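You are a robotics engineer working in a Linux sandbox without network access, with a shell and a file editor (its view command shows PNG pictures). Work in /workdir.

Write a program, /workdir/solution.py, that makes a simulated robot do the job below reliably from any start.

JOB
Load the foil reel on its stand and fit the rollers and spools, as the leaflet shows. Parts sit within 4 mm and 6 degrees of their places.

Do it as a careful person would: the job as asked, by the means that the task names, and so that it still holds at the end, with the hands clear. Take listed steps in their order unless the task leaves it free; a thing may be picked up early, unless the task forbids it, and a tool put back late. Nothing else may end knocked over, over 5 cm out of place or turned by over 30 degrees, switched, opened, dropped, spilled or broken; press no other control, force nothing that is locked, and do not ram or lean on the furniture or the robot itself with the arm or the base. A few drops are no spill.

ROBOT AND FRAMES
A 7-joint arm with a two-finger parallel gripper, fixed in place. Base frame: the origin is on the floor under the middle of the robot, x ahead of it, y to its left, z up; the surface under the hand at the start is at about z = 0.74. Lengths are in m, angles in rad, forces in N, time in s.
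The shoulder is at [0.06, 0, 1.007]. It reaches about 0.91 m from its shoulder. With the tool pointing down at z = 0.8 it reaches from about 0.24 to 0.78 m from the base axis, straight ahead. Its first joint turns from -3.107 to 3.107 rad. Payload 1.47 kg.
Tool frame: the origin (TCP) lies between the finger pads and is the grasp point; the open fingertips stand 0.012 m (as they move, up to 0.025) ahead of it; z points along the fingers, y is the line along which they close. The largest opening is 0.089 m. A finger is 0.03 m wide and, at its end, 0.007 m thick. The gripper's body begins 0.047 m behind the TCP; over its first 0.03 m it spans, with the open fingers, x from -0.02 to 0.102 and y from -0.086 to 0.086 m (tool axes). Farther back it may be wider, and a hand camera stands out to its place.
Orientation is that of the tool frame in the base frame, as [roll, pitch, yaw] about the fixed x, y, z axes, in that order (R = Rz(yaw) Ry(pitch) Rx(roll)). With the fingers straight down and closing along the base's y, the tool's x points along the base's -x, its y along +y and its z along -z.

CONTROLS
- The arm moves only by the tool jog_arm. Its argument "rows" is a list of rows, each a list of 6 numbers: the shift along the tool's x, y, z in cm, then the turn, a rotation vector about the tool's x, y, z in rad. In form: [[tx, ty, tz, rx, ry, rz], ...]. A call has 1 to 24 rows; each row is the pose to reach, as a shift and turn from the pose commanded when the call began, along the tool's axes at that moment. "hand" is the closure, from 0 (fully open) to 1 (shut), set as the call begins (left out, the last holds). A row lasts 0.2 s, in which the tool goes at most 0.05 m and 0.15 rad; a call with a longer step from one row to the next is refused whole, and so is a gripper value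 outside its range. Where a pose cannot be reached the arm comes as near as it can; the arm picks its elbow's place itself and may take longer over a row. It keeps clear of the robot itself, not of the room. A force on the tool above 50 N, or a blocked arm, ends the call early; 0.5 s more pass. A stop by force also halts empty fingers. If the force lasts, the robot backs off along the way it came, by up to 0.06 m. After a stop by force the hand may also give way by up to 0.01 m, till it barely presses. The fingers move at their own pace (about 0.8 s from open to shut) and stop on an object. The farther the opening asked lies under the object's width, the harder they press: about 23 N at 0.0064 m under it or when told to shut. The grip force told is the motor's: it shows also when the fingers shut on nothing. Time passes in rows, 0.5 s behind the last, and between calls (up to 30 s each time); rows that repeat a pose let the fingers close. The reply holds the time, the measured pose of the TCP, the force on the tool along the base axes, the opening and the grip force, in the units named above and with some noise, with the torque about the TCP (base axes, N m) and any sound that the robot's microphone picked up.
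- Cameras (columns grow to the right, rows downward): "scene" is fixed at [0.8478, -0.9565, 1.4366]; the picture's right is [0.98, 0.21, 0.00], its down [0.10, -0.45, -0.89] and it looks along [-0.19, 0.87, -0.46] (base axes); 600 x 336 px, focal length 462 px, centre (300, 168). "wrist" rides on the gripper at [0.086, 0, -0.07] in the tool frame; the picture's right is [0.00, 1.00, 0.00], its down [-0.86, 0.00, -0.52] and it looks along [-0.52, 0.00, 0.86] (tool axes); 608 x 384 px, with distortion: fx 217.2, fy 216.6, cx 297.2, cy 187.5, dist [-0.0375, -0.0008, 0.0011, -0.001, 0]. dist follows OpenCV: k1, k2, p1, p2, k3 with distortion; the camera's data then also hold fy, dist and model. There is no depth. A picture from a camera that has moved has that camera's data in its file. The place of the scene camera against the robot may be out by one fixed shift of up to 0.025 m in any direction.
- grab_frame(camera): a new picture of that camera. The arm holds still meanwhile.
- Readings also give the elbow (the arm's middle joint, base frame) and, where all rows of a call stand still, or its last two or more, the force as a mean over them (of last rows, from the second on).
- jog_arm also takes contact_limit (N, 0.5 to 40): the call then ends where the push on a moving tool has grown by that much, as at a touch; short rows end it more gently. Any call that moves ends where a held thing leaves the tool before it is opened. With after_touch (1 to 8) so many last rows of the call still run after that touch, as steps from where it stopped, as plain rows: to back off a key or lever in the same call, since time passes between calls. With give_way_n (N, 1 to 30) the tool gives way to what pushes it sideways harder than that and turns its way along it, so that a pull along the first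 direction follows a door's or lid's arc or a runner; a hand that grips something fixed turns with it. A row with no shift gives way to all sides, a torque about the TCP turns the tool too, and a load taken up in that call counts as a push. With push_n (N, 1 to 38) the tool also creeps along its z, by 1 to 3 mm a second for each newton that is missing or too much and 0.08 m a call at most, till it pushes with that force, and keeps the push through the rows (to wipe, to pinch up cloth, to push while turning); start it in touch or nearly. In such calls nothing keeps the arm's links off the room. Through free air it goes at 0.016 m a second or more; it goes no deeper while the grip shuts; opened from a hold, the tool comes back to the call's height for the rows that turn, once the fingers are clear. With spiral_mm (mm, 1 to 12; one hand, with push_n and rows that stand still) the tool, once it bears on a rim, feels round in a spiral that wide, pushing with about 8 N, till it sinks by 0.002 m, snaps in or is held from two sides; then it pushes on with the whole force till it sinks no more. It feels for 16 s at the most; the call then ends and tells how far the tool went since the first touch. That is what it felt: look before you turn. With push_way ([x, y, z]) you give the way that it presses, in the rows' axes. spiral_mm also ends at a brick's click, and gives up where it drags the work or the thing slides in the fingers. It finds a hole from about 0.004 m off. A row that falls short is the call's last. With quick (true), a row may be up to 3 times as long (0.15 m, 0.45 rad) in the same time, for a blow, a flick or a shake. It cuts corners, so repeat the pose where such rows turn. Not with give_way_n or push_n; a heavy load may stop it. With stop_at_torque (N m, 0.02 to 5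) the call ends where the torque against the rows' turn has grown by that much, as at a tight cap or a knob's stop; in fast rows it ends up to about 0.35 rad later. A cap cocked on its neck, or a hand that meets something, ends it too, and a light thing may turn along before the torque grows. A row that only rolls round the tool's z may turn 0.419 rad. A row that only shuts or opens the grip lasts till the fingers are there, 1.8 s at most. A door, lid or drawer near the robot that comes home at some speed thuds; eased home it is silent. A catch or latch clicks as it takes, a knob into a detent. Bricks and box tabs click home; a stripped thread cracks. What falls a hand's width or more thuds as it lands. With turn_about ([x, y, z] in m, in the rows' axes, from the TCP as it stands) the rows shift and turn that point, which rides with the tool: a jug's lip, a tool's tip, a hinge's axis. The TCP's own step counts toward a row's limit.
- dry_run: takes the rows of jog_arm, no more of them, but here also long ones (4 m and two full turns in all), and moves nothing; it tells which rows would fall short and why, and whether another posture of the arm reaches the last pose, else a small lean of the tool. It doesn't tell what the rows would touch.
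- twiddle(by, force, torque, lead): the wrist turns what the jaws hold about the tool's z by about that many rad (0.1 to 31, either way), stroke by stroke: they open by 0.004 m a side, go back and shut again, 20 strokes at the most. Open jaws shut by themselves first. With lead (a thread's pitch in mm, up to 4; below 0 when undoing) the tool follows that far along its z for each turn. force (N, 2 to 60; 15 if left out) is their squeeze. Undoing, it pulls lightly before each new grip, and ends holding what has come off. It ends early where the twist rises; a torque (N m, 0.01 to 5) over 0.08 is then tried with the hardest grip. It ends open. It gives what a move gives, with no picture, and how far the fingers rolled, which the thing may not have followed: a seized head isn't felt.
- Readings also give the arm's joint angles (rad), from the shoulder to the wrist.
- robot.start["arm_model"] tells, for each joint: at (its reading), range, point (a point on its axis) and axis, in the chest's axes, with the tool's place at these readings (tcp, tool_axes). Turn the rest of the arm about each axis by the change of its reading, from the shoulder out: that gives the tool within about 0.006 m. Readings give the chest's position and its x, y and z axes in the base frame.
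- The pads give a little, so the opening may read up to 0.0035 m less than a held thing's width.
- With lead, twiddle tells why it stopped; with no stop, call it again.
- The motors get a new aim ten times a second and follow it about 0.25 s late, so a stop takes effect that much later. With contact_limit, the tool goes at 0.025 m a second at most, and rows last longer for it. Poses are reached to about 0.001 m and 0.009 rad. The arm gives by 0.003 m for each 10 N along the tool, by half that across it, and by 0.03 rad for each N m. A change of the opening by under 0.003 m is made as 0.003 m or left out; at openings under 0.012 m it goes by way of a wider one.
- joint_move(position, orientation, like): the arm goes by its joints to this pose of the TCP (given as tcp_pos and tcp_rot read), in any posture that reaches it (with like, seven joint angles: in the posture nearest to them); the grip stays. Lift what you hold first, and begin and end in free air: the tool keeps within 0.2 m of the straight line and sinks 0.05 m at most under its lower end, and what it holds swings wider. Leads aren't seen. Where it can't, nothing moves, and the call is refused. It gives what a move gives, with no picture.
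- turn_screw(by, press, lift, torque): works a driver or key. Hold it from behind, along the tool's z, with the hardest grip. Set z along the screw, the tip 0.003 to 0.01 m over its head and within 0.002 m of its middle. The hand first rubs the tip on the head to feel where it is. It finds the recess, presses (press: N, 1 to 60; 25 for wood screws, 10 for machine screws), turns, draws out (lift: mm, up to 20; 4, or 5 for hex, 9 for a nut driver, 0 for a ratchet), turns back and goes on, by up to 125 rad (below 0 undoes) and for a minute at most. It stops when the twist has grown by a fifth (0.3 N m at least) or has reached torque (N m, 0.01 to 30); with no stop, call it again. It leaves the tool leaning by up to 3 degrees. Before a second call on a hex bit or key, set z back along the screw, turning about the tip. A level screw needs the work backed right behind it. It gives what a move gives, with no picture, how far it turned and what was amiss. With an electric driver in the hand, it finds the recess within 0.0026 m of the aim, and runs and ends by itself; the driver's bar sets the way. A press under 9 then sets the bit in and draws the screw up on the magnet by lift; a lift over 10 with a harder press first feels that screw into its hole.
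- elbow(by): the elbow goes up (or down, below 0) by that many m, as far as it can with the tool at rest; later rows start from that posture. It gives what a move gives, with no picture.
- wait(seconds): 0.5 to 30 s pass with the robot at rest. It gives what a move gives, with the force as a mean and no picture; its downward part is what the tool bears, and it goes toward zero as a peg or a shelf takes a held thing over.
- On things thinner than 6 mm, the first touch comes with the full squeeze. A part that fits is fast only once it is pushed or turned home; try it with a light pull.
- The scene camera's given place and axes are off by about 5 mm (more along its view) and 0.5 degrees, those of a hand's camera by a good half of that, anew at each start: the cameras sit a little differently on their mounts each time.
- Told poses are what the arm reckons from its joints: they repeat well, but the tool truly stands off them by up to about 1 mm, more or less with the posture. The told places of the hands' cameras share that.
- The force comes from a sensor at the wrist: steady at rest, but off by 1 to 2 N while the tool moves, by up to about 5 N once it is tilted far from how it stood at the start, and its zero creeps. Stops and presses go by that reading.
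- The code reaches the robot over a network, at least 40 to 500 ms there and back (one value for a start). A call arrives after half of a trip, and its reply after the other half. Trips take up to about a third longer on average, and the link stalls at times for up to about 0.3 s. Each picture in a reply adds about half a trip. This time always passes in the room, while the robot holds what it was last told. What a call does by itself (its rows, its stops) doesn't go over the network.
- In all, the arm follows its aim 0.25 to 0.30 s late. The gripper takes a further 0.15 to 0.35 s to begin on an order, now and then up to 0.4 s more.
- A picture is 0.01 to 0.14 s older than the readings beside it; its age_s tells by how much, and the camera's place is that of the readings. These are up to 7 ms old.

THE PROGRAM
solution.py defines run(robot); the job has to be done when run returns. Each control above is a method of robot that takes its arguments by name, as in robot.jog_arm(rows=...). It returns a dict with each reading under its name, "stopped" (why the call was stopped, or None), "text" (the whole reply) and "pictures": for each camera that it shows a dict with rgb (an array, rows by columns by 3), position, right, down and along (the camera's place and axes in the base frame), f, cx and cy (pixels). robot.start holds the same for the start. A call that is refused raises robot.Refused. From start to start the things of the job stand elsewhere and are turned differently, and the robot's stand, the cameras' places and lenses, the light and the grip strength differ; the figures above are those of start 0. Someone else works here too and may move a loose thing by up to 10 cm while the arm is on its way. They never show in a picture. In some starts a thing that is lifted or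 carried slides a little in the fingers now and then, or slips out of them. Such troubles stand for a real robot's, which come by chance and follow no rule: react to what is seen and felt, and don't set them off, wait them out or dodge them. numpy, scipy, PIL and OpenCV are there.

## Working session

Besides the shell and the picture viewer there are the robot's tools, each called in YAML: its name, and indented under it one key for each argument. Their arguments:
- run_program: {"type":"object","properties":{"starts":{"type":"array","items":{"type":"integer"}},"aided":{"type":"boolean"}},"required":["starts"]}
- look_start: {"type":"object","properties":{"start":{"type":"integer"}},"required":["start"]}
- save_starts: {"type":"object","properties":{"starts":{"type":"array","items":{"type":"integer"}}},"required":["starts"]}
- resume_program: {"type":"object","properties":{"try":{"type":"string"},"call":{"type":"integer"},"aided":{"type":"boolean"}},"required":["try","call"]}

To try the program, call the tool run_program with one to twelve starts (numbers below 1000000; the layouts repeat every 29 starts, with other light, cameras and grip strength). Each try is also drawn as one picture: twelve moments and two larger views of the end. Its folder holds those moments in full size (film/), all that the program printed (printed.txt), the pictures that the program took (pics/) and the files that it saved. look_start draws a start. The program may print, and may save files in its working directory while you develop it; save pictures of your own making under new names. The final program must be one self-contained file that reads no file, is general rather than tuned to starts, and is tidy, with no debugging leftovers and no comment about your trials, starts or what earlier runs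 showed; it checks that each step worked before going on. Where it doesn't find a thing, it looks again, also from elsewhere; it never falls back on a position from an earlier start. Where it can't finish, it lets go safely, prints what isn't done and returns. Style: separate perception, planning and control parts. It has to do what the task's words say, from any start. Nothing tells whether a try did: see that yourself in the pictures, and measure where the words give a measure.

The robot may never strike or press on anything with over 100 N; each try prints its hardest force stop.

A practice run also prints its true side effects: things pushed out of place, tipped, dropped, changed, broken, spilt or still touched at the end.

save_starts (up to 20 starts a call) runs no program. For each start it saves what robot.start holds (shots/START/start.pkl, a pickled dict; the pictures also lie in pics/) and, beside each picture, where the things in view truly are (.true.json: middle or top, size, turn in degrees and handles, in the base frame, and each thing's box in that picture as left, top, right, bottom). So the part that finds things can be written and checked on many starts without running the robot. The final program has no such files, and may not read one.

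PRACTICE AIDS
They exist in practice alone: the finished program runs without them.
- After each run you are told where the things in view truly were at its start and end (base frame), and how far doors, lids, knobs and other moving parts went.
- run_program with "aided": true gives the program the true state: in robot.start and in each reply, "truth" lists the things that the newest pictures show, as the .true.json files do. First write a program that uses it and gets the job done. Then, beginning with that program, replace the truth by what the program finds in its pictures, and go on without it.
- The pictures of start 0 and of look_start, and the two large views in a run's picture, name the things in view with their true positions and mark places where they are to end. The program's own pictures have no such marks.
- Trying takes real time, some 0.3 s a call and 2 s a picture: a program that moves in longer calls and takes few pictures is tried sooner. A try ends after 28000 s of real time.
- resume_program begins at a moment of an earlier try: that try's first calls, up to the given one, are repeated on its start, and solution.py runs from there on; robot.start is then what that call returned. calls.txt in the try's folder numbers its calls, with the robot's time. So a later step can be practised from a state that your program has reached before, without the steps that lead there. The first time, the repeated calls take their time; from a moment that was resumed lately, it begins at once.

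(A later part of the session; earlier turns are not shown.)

run_program:
  starts: [180,183,184,186,187,188]

```text
start 180: the program ran to its end; ended at 1254 s after 586 calls; force stops 0; side effects: none; picture: runs/028_start180/film.png
truly, at the start (base frame, m): cork brake disc middle [0.306, 0.328, 0.782], turned 45.0 degrees; core cone middle [0.406, 0.47, 0.806], turned 101.0 degrees; core cone middle [0.697, -0.039, 0.806], turned 169.0 degrees; narrow foil reel middle [0.313, 0.56, 0.812], turned 45.0 degrees; brass collar middle [0.619, 0.018, 0.771], turned 45.0 degrees; lock pin middle [0.9, 0.009, 0.747], turned 130.0 degrees; guide roller middle [0.237, 0.464, 0.763], turned -135.0 degrees; edge spool middle [0.747, 0.075, 0.767], turned -35.0 degrees; guide roller middle [0.191, 0.418, 0.763], turned -135.0 degrees; edge spool middle [0.876, 0.114, 0.767], turned 155.0 degrees
truly, at the end (base frame, m): cork brake disc middle [0.487, 0.404, 0.847], turned 45.0 degrees; core cone middle [0.516, 0.375, 0.846], turned -135.0 degrees; core cone middle [0.57, 0.321, 0.847], turned -136.0 degrees; narrow foil reel middle [0.543, 0.348, 0.845], turned 45.0 degrees; brass collar middle [0.602, 0.289, 0.847], turned 45.0 degrees; lock pin middle [0.611, 0.28, 0.857], turned 15.0 degrees; guide roller middle [0.48, 0.283, 0.792], turned 45.0 degrees; edge spool middle [0.378, 0.265, 0.779], turned -133.0 degrees; guide roller middle [0.448, 0.253, 0.792], turned -135.0 degrees; edge spool middle [0.461, 0.182, 0.779], turned -96.0 degrees; reel stand middle [0.502, 0.29, 0.816], turned -45.0 degrees; reel parts board middle [0.509, 0.269, 0.759], turned -45.0 degrees; reel stand leaflet middle [0.86, 0.402, 0.873], turned -50.0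 degrees
cork brake disc: it slipped out of the fingers.
core cone: it slipped out of the fingers.
brass collar: it slipped out of the fingers.
brass collar: it is not where it was.
brass collar: it is not where it was.
lock pin: it slipped out of the fingers.
guide roller: it slipped out of the fingers.
All parts are in their places.

start 183: the program ran to its end; ended at 898 s after 280 calls; force stops 0; side effects: none; picture: runs/028_start183/film.png
truly, at the start (base frame, m): cork brake disc middle [0.27, 0.293, 0.782], turned 45.0 degrees; core cone middle [0.371, 0.435, 0.806], turned 101.0 degrees; core cone middle [0.661, -0.075, 0.806], turned 169.0 degrees; narrow foil reel middle [0.278, 0.525, 0.812], turned 45.0 degrees; brass collar middle [0.583, -0.018, 0.771], turned 45.0 degrees; lock pin middle [0.827, -0.082, 0.747], turned -37.0 degrees; guide roller middle [0.202, 0.428, 0.763], turned -135.0 degrees; edge spool middle [0.678, 0.152, 0.767], turned 26.0 degrees; guide roller middle [0.156, 0.382, 0.763], turned -135.0 degrees; edge spool middle [0.629, 0.127, 0.767], turned 24.0 degrees; reel parts board middle [0.474, 0.233, 0.759], turned -45.0 degrees
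truly, at the end (base frame, m): cork brake disc middle [0.452, 0.368, 0.847], turned 45.0 degrees; core cone middle [0.679, 0.142, 0.788], turned 164.0 degrees; core cone middle [0.66, -0.076, 0.806], turned -140.0 degrees; narrow foil reel middle [0.278, 0.525, 0.812], turned 45.0 degrees; brass collar middle [0.583, -0.018, 0.771], turned 45.0 degrees; lock pin middle [0.827, -0.082, 0.747], turned -37.0 degrees; guide roller middle [0.202, 0.428, 0.763], turned -135.0 degrees; guide roller middle [0.156, 0.382, 0.763], turned -135.0 degrees; edge spool middle [0.627, 0.116, 0.767], turned 21.0 degrees; reel stand middle [0.467, 0.255, 0.816], turned -45.0 degrees; reel parts board middle [0.474, 0.233, 0.759], turned -45.0 degrees
cork brake disc: it slipped out of the fingers.
core cone: it slipped out of the fingers.
core cone: no grasp reaches it.
core cone: no grasp reaches it.
core cone: no grasp reaches it.
core cone: no grasp reaches it.
core cone: no grasp reaches it.
core cone: no grasp reaches it.
core cone: no grasp reaches it.
core cone: no grasp reaches it.
core cone: no grasp reaches it.
Stopped: the core cone could not be fitted.
Not done: core cone, foil reel, core cone, brass collar, lock pin, guide roller, guide roller, edge spool, edge spool.

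start 184: the program crashed; ended at 1014 s after 472 calls; force stops 0; side effects: none; picture: runs/028_start184/film.png
truly, at the start (base frame, m): cork brake disc middle [0.341, 0.434, 0.782], turned 45.0 degrees; core cone middle [0.442, 0.576, 0.806], turned 101.0 degrees; core cone middle [0.732, 0.067, 0.806], turned 169.0 degrees; narrow foil reel middle [0.348, 0.666, 0.812], turned 45.0 degrees; brass collar middle [0.654, 0.124, 0.771], turned 45.0 degrees; lock pin middle [0.854, 0.063, 0.757], turned -2.0 degrees; guide roller middle [0.273, 0.57, 0.763], turned -135.0 degrees; edge spool middle [0.63, 0.155, 0.767], turned 115.0 degrees; guide roller middle [0.227, 0.524, 0.763], turned -135.0 degrees; edge spool middle [0.737, 0.269, 0.767], turned -104.0 degrees; reel stand middle [0.537, 0.396, 0.816], turned -45.0 degrees; reel parts board middle [0.544, 0.375, 0.759], turned -45.0 degrees
truly, at the end (base frame, m): cork brake disc middle [0.522, 0.51, 0.846], turned 45.0 degrees; core cone middle [0.551, 0.481, 0.846], turned 42.0 degrees; core cone middle [0.606, 0.427, 0.847], turned -135.0 degrees; narrow foil reel middle [0.578, 0.454, 0.846], turned 38.0 degrees; brass collar middle [0.637, 0.395, 0.847], turned 45.0 degrees; lock pin middle [0.646, 0.386, 0.857], turned -172.0 degrees; guide roller middle [0.516, 0.39, 0.792], turned -135.0 degrees; edge spool middle [0.63, 0.155, 0.767], turned 115.0 degrees; guide roller middle [0.369, 0.463, 0.769], turned -130.0 degrees; edge spool middle [0.737, 0.269, 0.767], turned -104.0 degrees; reel stand middle [0.537, 0.396, 0.816], turned -45.0 degrees; reel parts board middle [0.544, 0.375, 0.759], turned -45.0 degrees; reel stand leaflet middle [0.926, 0.484, 0.873],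 turned -29.0 degrees
cork brake disc: it slipped out of the fingers.
brass collar: it slipped out of the fingers.
brass collar: it is not where it was.
brass collar: it is not where it was.
lock pin: it slipped out of the fingers.
guide roller: it slipped out of the fingers.
guide roller: it slipped out of the fingers.
guide roller: it is not where it was.
guide roller: it is not where it was.
Traceback (most recent call last):
  File "solution.py", line 2341, in run
    try: _job(robot).run()
         ~~~~~~~~~~~~~~~^^
  File "solution.py", line 2237, in run
    self.fit(part)
    ~~~~~~~~^^^^^^
  File "solution.py", line 2225, in fit
    self.attempt(part)
    ~~~~~~~~~~~~^^^^^^
  File "solution.py", line 2335, in _fit2
    print(f"-- call {self.robot.n} t={self.hand.arm.reading['time']:.0f}: {part.kind.name}", flush=True); _dump(self); return _fit(self, part)
                                                                                                                              ~~~~^^^^^^^^^^^^
  File "solution.py", line 2206, in attempt
    or self.planner.relocation(part, self.planner.pinches(part)))
       ~~~~~~~~~~~~~~~~~~~~~~~^^^^^^^^^^^^^^^^^^^^^^^^^^^^^^^^^^
  File "solution.py", line 2267, in new
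    t = _tm.process_time(); r = old(self, *a, **k); after(self, r, _tm.process_time() - t, *a, **k); return r
                                ~~~^^^^^^^^^^^^^^^
  File "solution.py", line 1589, in relocation
    options = zip(grasps, self.options(grasps, self.spins(self.both_ways(part.pose, kind is REEL)), room))
                          ~~~~~~~~~~~~^^^^^^^^^^^^^^^^^^^^^^^^^^^^^^^^^^^^^^^^^^^^^^^^^^^^^^^^^^^^^^^^^^^
  File "solution.py", line 1396, in options
    tools = spins[None] @ np.array([invert(grasp.hold) for grasp in grasps])[:, None]
            ~~~~~~~~~~~~^~~~~~~~~~~~~~~~~~~~~~~~~~~~~~~~~~~~~~~~~~~~~~~~~~~~~~~~~~~~~
ValueError: matmul: Input operand 1 has a mismatch in its core dimension 0, with gufunc signature (n?,k),(k,m?)->(n?,m?) (size 0 is different from 4)

start 186: the program ran to its end; ended at 796 s after 367 calls; force stops 0; side effects: none; picture: runs/028_start186/film.png
truly, at the start (base frame, m): cork brake disc middle [0.341, 0.364, 0.782], turned 45.0 degrees; core cone middle [0.442, 0.506, 0.806], turned 101.0 degrees; core cone middle [0.732, -0.004, 0.806], turned 169.0 degrees; narrow foil reel middle [0.348, 0.596, 0.812], turned 45.0 degrees; brass collar middle [0.654, 0.053, 0.771], turned 45.0 degrees; lock pin middle [0.931, 0.049, 0.749], turned 130.0 degrees; guide roller middle [0.273, 0.499, 0.763], turned -135.0 degrees; edge spool middle [0.713, 0.215, 0.767], turned 50.0 degrees; guide roller middle [0.227, 0.453, 0.763], turned -135.0 degrees; edge spool middle [0.776, 0.283, 0.767], turned -134.0 degrees; reel stand middle [0.537, 0.325, 0.816], turned -45.0 degrees; reel parts board middle [0.544, 0.304, 0.759], turned -45.0 degrees
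truly, at the end (base frame, m): core cone middle [0.551, 0.41, 0.847], turned 36.0 degrees; core cone middle [0.731, -0.005, 0.806], turned -143.0 degrees; narrow foil reel middle [-0.634, 1.206, 0.799], turned 146.0 degrees; brass collar middle [0.654, 0.053, 0.771], turned 45.0 degrees; lock pin middle [0.931, 0.049, 0.749], turned 130.0 degrees; guide roller middle [0.273, 0.499, 0.763], turned -135.0 degrees; edge spool middle [0.713, 0.215, 0.767], turned 51.0 degrees; guide roller middle [0.227, 0.453, 0.763], turned -135.0 degrees; edge spool middle [0.776, 0.283, 0.767], turned -134.0 degrees; reel stand leaflet middle [0.893, 0.358, 0.873], turned -43.0 degrees; reel parts board middle [0.544, 0.304, 0.759], turned -45.0 degrees
cork brake disc: it slipped out of the fingers.
foil reel: it slipped out of the fingers.
foil reel: it was not found.
foil reel: it is not where it seemed to be.
DEV ABORT

start 187: the program ran to its end; ended at 1278 s after 505 calls; force stops 0; side effects: none; picture: runs/028_start187/film.png
truly, at the start (base frame, m): cork brake disc middle [0.306, 0.328, 0.782], turned 45.0 degrees; core cone middle [0.406, 0.47, 0.806], turned 101.0 degrees; core cone middle [0.697, -0.039, 0.806], turned 169.0 degrees; narrow foil reel middle [0.313, 0.56, 0.812], turned 45.0 degrees; brass collar middle [0.619, 0.018, 0.771], turned 45.0 degrees; lock pin middle [0.601, 0.085, 0.761], turned -71.0 degrees; guide roller middle [0.237, 0.464, 0.763], turned -135.0 degrees; edge spool middle [0.886, 0.002, 0.752], turned -134.0 degrees; guide roller middle [0.191, 0.418, 0.763], turned -135.0 degrees; edge spool middle [0.687, 0.141, 0.767], turned 122.0 degrees; reel stand middle [0.502, 0.29, 0.816], turned -45.0 degrees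; reel parts board middle [0.509, 0.269, 0.759], turned -45.0 degrees
truly, at the end (base frame, m): core cone middle [0.57, 0.321, 0.847], turned -135.0 degrees; narrow foil reel middle [0.543, 0.348, 0.845], turned 45.0 degrees; brass collar middle [0.602, 0.289, 0.847], turned 45.0 degrees; lock pin middle [0.611, 0.28, 0.857], turned -153.0 degrees; guide roller middle [0.44, 0.367, 0.775], turned 52.0 degrees; edge spool middle [0.886, 0.002, 0.752], turned -134.0 degrees; guide roller middle [0.191, 0.418, 0.763], turned -135.0 degrees; edge spool middle [0.687, 0.141, 0.767], turned 122.0 degrees; reel stand leaflet middle [0.896, 0.316, 0.873], turned -39.0 degrees; reel parts board middle [0.509, 0.269, 0.759], turned -45.0 degrees; reel stand middle [0.502, 0.29, 0.816], turned -45.0 degrees
cork brake disc: it slipped out of the fingers.
lock pin: it slipped out of the fingers.
guide roller: it slipped out of the fingers.
guide roller: it is not where it was.
guide roller: it is not where it was.
guide roller: it was not found.
guide roller: it was not found.
DEV ABORT

start 188: the program ran to its end; ended at 1617 s after 655 calls; force stops 0; side effects: none; picture: runs/028_start188/film.png
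truly, at the start (base frame, m): cork brake disc middle [0.306, 0.328, 0.782], turned 45.0 degrees; core cone middle [0.406, 0.47, 0.806], turned 101.0 degrees; core cone middle [0.697, -0.039, 0.806], turned 169.0 degrees; narrow foil reel middle [0.313, 0.56, 0.812], turned 45.0 degrees; brass collar middle [0.619, 0.018, 0.771], turned 45.0 degrees; lock pin middle [0.769, 0.212, 0.761], turned 102.0 degrees; guide roller middle [0.237, 0.464, 0.763], turned -135.0 degrees; edge spool middle [0.803, -0.09, 0.752], turned -134.0 degrees; guide roller middle [0.191, 0.418, 0.763], turned -135.0 degrees; edge spool middle [0.591, 0.071, 0.767], turned -133.0 degrees; reel parts board middle [0.509, 0.269, 0.759], turned -45.0 degrees; reel stand middle [0.502, 0.29, 0.816], turned -45.0 degrees
truly, at the end (base frame, m): core cone middle [0.57, 0.321, 0.846], turned 44.0 degrees; narrow foil reel middle [0.543, 0.348, 0.845], turned -130.0 degrees; brass collar middle [0.602, 0.289, 0.847], turned 45.0 degrees; guide roller middle [0.687, 0.036, 0.763], turned 28.0 degrees; edge spool middle [0.803, -0.09, 0.752], turned -134.0 degrees; guide roller middle [0.191, 0.418, 0.763], turned -135.0 degrees; edge spool middle [0.591, 0.071, 0.767], turned -132.0 degrees; reel stand leaflet middle [0.826, 0.375, 0.873], turned -45.0 degrees; reel parts board middle [0.509, 0.269, 0.759], turned -45.0 degrees; reel stand middle [0.502, 0.29, 0.816], turned -45.0 degrees
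cork brake disc: it slipped out of the fingers.
core cone: it slipped out of the fingers.
lock pin: it slipped out of the fingers.
guide roller: it slipped out of the fingers.
guide roller: it slipped out of the fingers.
guide roller: it is not where it was.
guide roller: it slipped out of the fingers.
guide roller: the arm was stopped on its way.
guide roller: it slipped out of the fingers.
DEV ABORT
```

```bash
cd /workdir && wc -l src/*.py && cat build.sh && cat drop.py && cat dev.py
```

```text
   245 src/a_geometry.py
   240 src/b_models.py
   580 src/c_perception.py
   661 src/d_planning.py
   364 src/e_control.py
   160 src/f_job.py
  2250 total
#!/bin/bash
cd /workdir; cat src/[a-f]_*.py > solution.py; for f in "$@"; do cat $f >> solution.py; done; python -m py_compile solution.py && wc -l solution.py


# ---- development hook: lets each part fall once on its way, to practise the recovery
import os as _os
_R = np.random.default_rng(int(_os.getcwd().split("start")[-1]) if "start" in _os.getcwd() else 0)
_H, _BUDGET = [None], {}
_oinit = Hand.__init__
def _hinit(self, *a): _oinit(self, *a); _H[0] = self
Hand.__init__ = _hinit
_ojog = Arm.jog
_SPAN = {CORK: 420, CONE: 600, REEL: 800, COLLAR: 420, PIN: 450, ROLLER: 420, SPOOL: 480}
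def _djog(self, poses, **options):
    part = _H[0].part
    if part is None or "hand" in options: return _ojog(self, poses, **options)
    left = _BUDGET.setdefault(id(part), _R.uniform(15, _SPAN[part.kind]) if part.kind is CORK or _R.random() < 0.55 else np.inf)
    way = np.cumsum(np.linalg.norm(np.diff(np.array([self.tool] + list(poses))[:, :3, 3], axis=0), axis=1))
    if way[-1] < left:
        _BUDGET[id(part)] -= way[-1]; return _ojog(self, poses, **options)
    _BUDGET[id(part)] = np.inf
    _ojog(self, poses[:int(np.searchsorted(way, left)) + 1], **options)
    print("    FORCED DROP", part.kind.name, _p(_H[0].tool @ _H[0].grasp.hold))
    self.set_opening(min(_H[0].grasp.width + 8, 89)); self.pause(); self.reading = dict(self.reading, opening=0.0)
    return False
Arm.jog = _djog
_opause = Arm.pause
def _dpause(self):
    fake = self.reading["opening"] == 0.0 and _H[0].part is not None
    _opause(self)
    if fake: self.reading = dict(self.reading, opening=0.0)
Arm.pause = _dpause


# ---- development hooks (not part of the final program)
import pickle as _pk, time as _tm
np.set_printoptions(precision=2, suppress=True, linewidth=200)
_N = [0]
import builtins as _bi
def print(*a, flush=False, **k):
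    with open("log.txt", "a") as f: _bi.print(*a, file=f, **k)
    if a and isinstance(a[0], str) and a[0][:1] not in " -=": _bi.print(*a, **k)
def _six(T): return np.r_[T[:3, 3], np.degrees(turn_vector(T))]
def note(what, **kw):
    print("   ", what, *(f"{k}={_six(v) if getattr(v,'shape',0)==(4,4) else np.round(v,2) if isinstance(v,(float,np.ndarray)) else v}" for k, v in kw.items()), flush=True)
def _wrap(cls, name, after):
    old = getattr(cls, name)
    def new(self, *a, **k):
        t = _tm.process_time(); r = old(self, *a, **k); after(self, r, _tm.process_time() - t, *a, **k); return r
    setattr(cls, name, new)
def _view(self, opening=None):
    picture = self.robot.grab_frame(camera="wrist")["pictures"]["wrist"]
    _N[0] += 1; op = self.opening if opening is None else opening
    _pk.dump((picture, self.tool, op), open(f"v{_N[0]:03d}.pkl", "wb")); print(f"  view {_N[0]} t={self.reading['time']:.0f}")
    return View(picture, self.tool, op)
Arm.view = _view
def _stop(self, r, t, *a, **k):
    if self.reading["stopped"]: print("    STOP", self.reading["stopped"][:70], self.reading["ft_force"])
_wrap(Arm, "jog", _stop)
def _sw(self, r, t, goal, joints):
    _stop(self, r, t)
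    if np.abs(self.joints - joints).max() > 0.1 or np.abs(self.tool - goal).max() > 2.5: print("    swing", joints, self.joints, _six(invert(goal) @ self.tool))
_wrap(Arm, "swing", _sw)
_wrap(Arm, "trace", lambda s, r, t, poses: print("    trace", r, len(poses), s.joints, _six(invert(poses[-1]) @ s.tool), "zmax", poses[:, 2, 3].max().round() - 752))
_wrap(Arm, "set_opening", lambda s, r, t, o: print(f"    opening {o:.1f} -> {s.opening:.1f} F={s.reading['grasp_force']}"))
_wrap(Scene, "calibrate", lambda s, r, t, v: (note("calibrate", agree=r, mount=s.mount, board=s.board, white=s.white), _pk.dump((s.board, s.mount, s.white), open("cal.pkl", "wb"))))
_wrap(Scene, "register", lambda s, r, t, *a: note("register", d=invert(r.tool) @ invert(s.board) @ r.told_tool))
def _p(T): return None if T is None else np.r_[T[:3, 3], T[:3, 2]]
_wrap(Scene, "check", lambda s, r, t, part, g, *a: note("check " + part.kind.name, at=_p(r), d=None if r is None else r[:3, 3] - g[:3, 3], agree=_A[0]))
_wrap(Scene, "search", lambda s, r, t, part, *a: note("search " + part.kind.name, at=_p(r), t=t))
_wrap(Scene, "settle", lambda s, r, t, part, at, v: len(v) > 1 and _M[0] and note("settle", at=_p(r[0]), merit=r[1]))
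_M = [False]; _ms = Scene.measure
def _measure(s, *a):
    _M[0] = True; r = _ms(s, *a); _M[0] = False; return r
Scene.measure = _measure
_wrap(Scene, "fit_held", lambda s, r, t, part, hold, v: note("held", d=None if r is None else np.r_[r[:3, 3] - hold[:3, 3], np.degrees(np.cross(hold[:3, 2], r[:3, 2]))], agree=_A[0], t=t))
_A = [0.0]; _fp = fit_part
def fit_part(*a, **k):
    r = _fp(*a, **k); _A[0] = r[1]; return r
def _plan(s, r, t, part, *a):
    if a and not isinstance(a[0], list): return
    print(f"== {part.kind.name} {t:.1f}s", "NONE" if r is None else f"G{r[0].cost:.1f} w{r[0].width:.1f}{'M' if r[0].makeshift else ''} {_p(r[0].hold)} take z{r[1].tool[:3,2]} x{r[1].tool[:3,0]} c{r[1].cost:.1f} leave z{r[2].tool[:3,2]} x{r[2].tool[:3,0]} c{r[2].cost:.1f}", flush=True)
_wrap(Planner, "plan", _plan); _wrap(Planner, "relocation", _plan)
_wrap(Hand, "pick", lambda s, r, t, *a: note("gripped", opening=s.arm.opening, force=np.array(s.arm.reading["ft_force"]), q=s.arm.joints))
_wrap(Planner, "route", lambda s, r, t, a, b, load, room: (r is None or t > 2) and note("route", found=r is not None, floor=load.floor, t=t))
_wrap(Job, "confirm", lambda s, r, t, p: note("confirm", errors=None if p.pose is None else np.array(p.errors(p.pose)), seated=p.seated))
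_wrap(Job, "inspect", lambda s, r, t: [note("final " + p.kind.name, errors=None if p.pose is None else np.array(p.errors(p.pose))) for p in s.scene.parts])

class _Count:
    def __init__(self, robot, n=0): self._r, self.n, self.start, self.Refused = robot, n, robot.start, robot.Refused
    def __getattr__(self, name):
        f = getattr(self._r, name)
        def call(**k):
            self.n += 1
            try: return f(**k)
            except self.Refused as e: print("    REFUSED", name, str(e)[:200], np.round(k.get("like", 0), 2)); raise
        return call
def _dump(job):
    s = job.scene
    _pk.dump(dict(board=s.board, mount=s.mount, white=s.white, now=job.hand.board, kin=job.planner.kinematics.__dict__, n=job.robot.n, views=_N[0],
                  parts=[{k: v for k, v in p.__dict__.items() if k != "kind"} for p in s.parts]), open(f"state{job.robot.n:03d}.pkl", "wb"))
def _restore(robot, path):
    d = _pk.load(open(path, "rb")); old = Kinematics.__init__
    Kinematics.__init__ = lambda self, start: self.__dict__.update(d["kin"])
    job = Job(_Count(robot, d["n"])); Kinematics.__init__ = old; s = job.scene
    s.board, s.mount, s.white, job.hand.board, _N[0] = d["board"], d["mount"], d["white"], d["now"], d["views"]
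    for p, q in zip(s.parts, d["parts"]): p.__dict__.update({k: q[k] for k in q if k in ("pose", "lost_at")})
    _pk.dump((s.board, s.mount, s.white), open("cal.pkl", "wb"))
    job.survey = lambda: None
    return job
_fit = Job.attempt
_T = {}
class _Abort(Exception): pass
def _fit2(self, part):
    _T.setdefault(id(part), self.hand.arm.reading['time'])
    if self.hand.arm.reading['time'] - _T[id(part)] > 450: raise _Abort
    print(f"-- call {self.robot.n} t={self.hand.arm.reading['time']:.0f}: {part.kind.name}", flush=True); _dump(self); return _fit(self, part)
Job.attempt = _fit2
def _job(robot):
    if robot.start["time"] > 1: return _restore(robot, open("/workdir/resume.txt").read().strip())
    return Job(_Count(robot))
def run(robot):
    try: _job(robot).run()
    except _Abort: print("DEV ABORT")
```

```bash
cd /workdir && cat src/f_job.py
```

```text
# =============================================================================
# The job
# =============================================================================

class Job:
    """Finds the stand and the parts, fits them in their order and checks the result."""

    TRIES = 10
    STAND_MIDDLE = np.array([-20.0, 10.0, 30.0])

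    def __init__(self, robot):
        self.robot, self.scene = robot, Scene()
        self.planner = Planner(Kinematics(robot.start), self.scene)
        self.hand = Hand(Arm(robot), self.scene, self.planner)

    # ----- finding things

    def stand_views(self):
        """Views that may show the stand: the one at the start, then from above where the scene camera suggests."""
        yield View(self.robot.start["pictures"]["wrist"], tool_pose(self.robot.start))
        for azimuth, dip in ((90, 80), (180, 60), (0, 60)):
            for _, board in guess_boards(View(self.robot.grab_frame(camera="scene")["pictures"]["scene"]))[:2]:
                self.scene.board = self.hand.board = board
                yield from self.hand.views_of((self.STAND_MIDDLE, azimuth, dip, 350), look=self.hand.arm.view)

    def survey(self):
        """Finds the board and the camera's mount, then the parts."""
        scene, hand = self.scene, self.hand
        for part in scene.parts:
            part.pose = part.cradle
        for view in self.stand_views():
            if scene.find_board(view):
                hand.board = scene.board
                sights = [(self.STAND_MIDDLE, azimuth, dip, 220) for azimuth, dip in ((180, 42), (270, 82), (90, 50), (0, 45))]
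                views = [view] + hand.views_of(*sights, look=hand.arm.view)
                if len(views) > 3 and scene.calibrate(views):
                    break
        else:
            hand.board = None
            raise Setback("the stand was not found")
        hand.board = scene.board
        views += hand.views_of(((290, 10, 0), 30, 70, 270), ((330, 10, 0), 200, 65, 270))
        for part in scene.parts:
            if part.cradle is not None:
                part.pose = scene.check(part, part.cradle, views, spreads_of(2, 2))
                part.lost_at = part.cradle[:3, 3] * [1, 1, 0]
        scene.seek_missing(views[::-1])
        for part in scene.parts:
            if part.pose is None:
                with contextlib.suppress(Setback):
                    self.find(part)

    def find(self, part):
        """Looks for a part round where it went missing, then all over the work, from more and more sides."""
        spots = [(x, 0, 0) for x in (330, -330, 0)]
        if part.lost_at is not None:
            spots = [part.lost_at] + sorted(spots, key=lambda spot: np.linalg.norm(spot - part.lost_at))
        for sides in (((30, 70), (200, 65)), ((100, 50), (290, 65))):
            for spot in spots:
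                self.scene.update(self.hand.views_of(*[(spot, azimuth, dip, 280) for azimuth, dip in sides]))
                if part.pose is not None:
                    return
        raise Setback("it was not found")

    def locate(self, part):
        """Makes sure, from some way off, where the part and its neighbours lie now; gives the views taken."""
        for _ in range(3):
            if part.pose is None:
                self.find(part)
            views = self.hand.views_of(*self.planner.sights(part), enough=1 if part.cradled else 2)
            self.scene.update(views, but=part)
            if not any(self.scene.in_sight(part, part.pose, view) > 0.4 for view in views):
                return []
            expected = part.pose
            part.pose = self.scene.measure(part, views)
            if part.pose is not None:
                return views
            part.lose(expected)
            self.scene.seek_missing(views)
        raise Setback("it is not where it seemed to be")

    def confirm(self, part):
        """Sees where a part has come to rest after it was let go at its seat."""
        expected, views = part.pose, [self.hand.look()]
        part.pose = self.scene.check(part, expected, views, spreads_of(2, 2))
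        for azimuth, dip in ((150, 55), (60, 55)):
            if not part.seated:
                part.pose = expected
                views += self.hand.views_of((expected[:3, 3], azimuth, dip, 140 + part.kind.body.reach))
                part.pose = self.scene.check(part, expected, views[-1:], spreads_of(3, 3))
        if part.pose is None:
            part.lose(expected)
            self.scene.seek_missing(views)

    def inspect(self):
        """Measures every part on the stand anew, and leaves the hand well above it."""
        views = self.hand.views_of(*[(self.STAND_MIDDLE + (0, 0, 25), azimuth, dip, 240)
                                     for azimuth, dip in ((150, 50), (40, 50), (90, 75))])
        for part in self.scene.parts:
            if any(self.scene.in_sight(part, part.seat, view) > 0.3 for view in views):
                part.pose = self.scene.check(part, part.pose, views, spreads_of(3, 3))
                if part.pose is None:
                    part.lose(part.seat)

    # ----- fitting the parts

    def attempt(self, part):
        """Takes the part to its seat or, where no grasp allows that, to a place from which one does."""
        views = self.locate(part)
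        if part.seated:
            return
        engaged, straight = part.engaged, self.planner.plan(part)
        plan = (straight or self.planner.relocation(part, grasps_of(part.kind))
                or self.planner.relocation(part, self.planner.pinches(part)))
        if plan is None:
            part.lose(part.pose)
            raise Setback("no grasp reaches it")
        grasp, take, leave = plan
        self.hand.pick(part, grasp, take, views)
        if not (straight and engaged):
            self.hand.lift(take.carry)
        if straight:
            self.hand.seat(leave, engaged)
            self.confirm(part)
        else:
            self.hand.put_down(leave, leave.tool @ grasp.hold)

    def fit(self, part):
        for _ in range(self.TRIES):
            if part.seated:
                return
            try:
                self.attempt(part)
            except Setback as trouble:
                print(f"{part.kind.name}: {trouble}.")
                self.hand.empty()
        if not part.seated:
            raise Setback(f"the {part.kind.name} could not be fitted")

    def run(self):
        try:
            self.survey()
            for _ in range(3):
                for part in self.scene.parts:
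                    self.fit(part)
                self.inspect()
                if all(part.seated for part in self.scene.parts):
                    break
        except Setback as trouble:
            print(f"Stopped: {trouble}.")
            if self.hand.board is not None:
                self.hand.views_of((self.STAND_MIDDLE, 90, 75, 300), look=self.hand.arm.pause)
        missing = [part.kind.name for part in self.scene.parts if not part.seated]
        print("Not done: " + ", ".join(missing) + "." if missing else "All parts are in their places.")


def run(robot):
    Job(robot).run()
```

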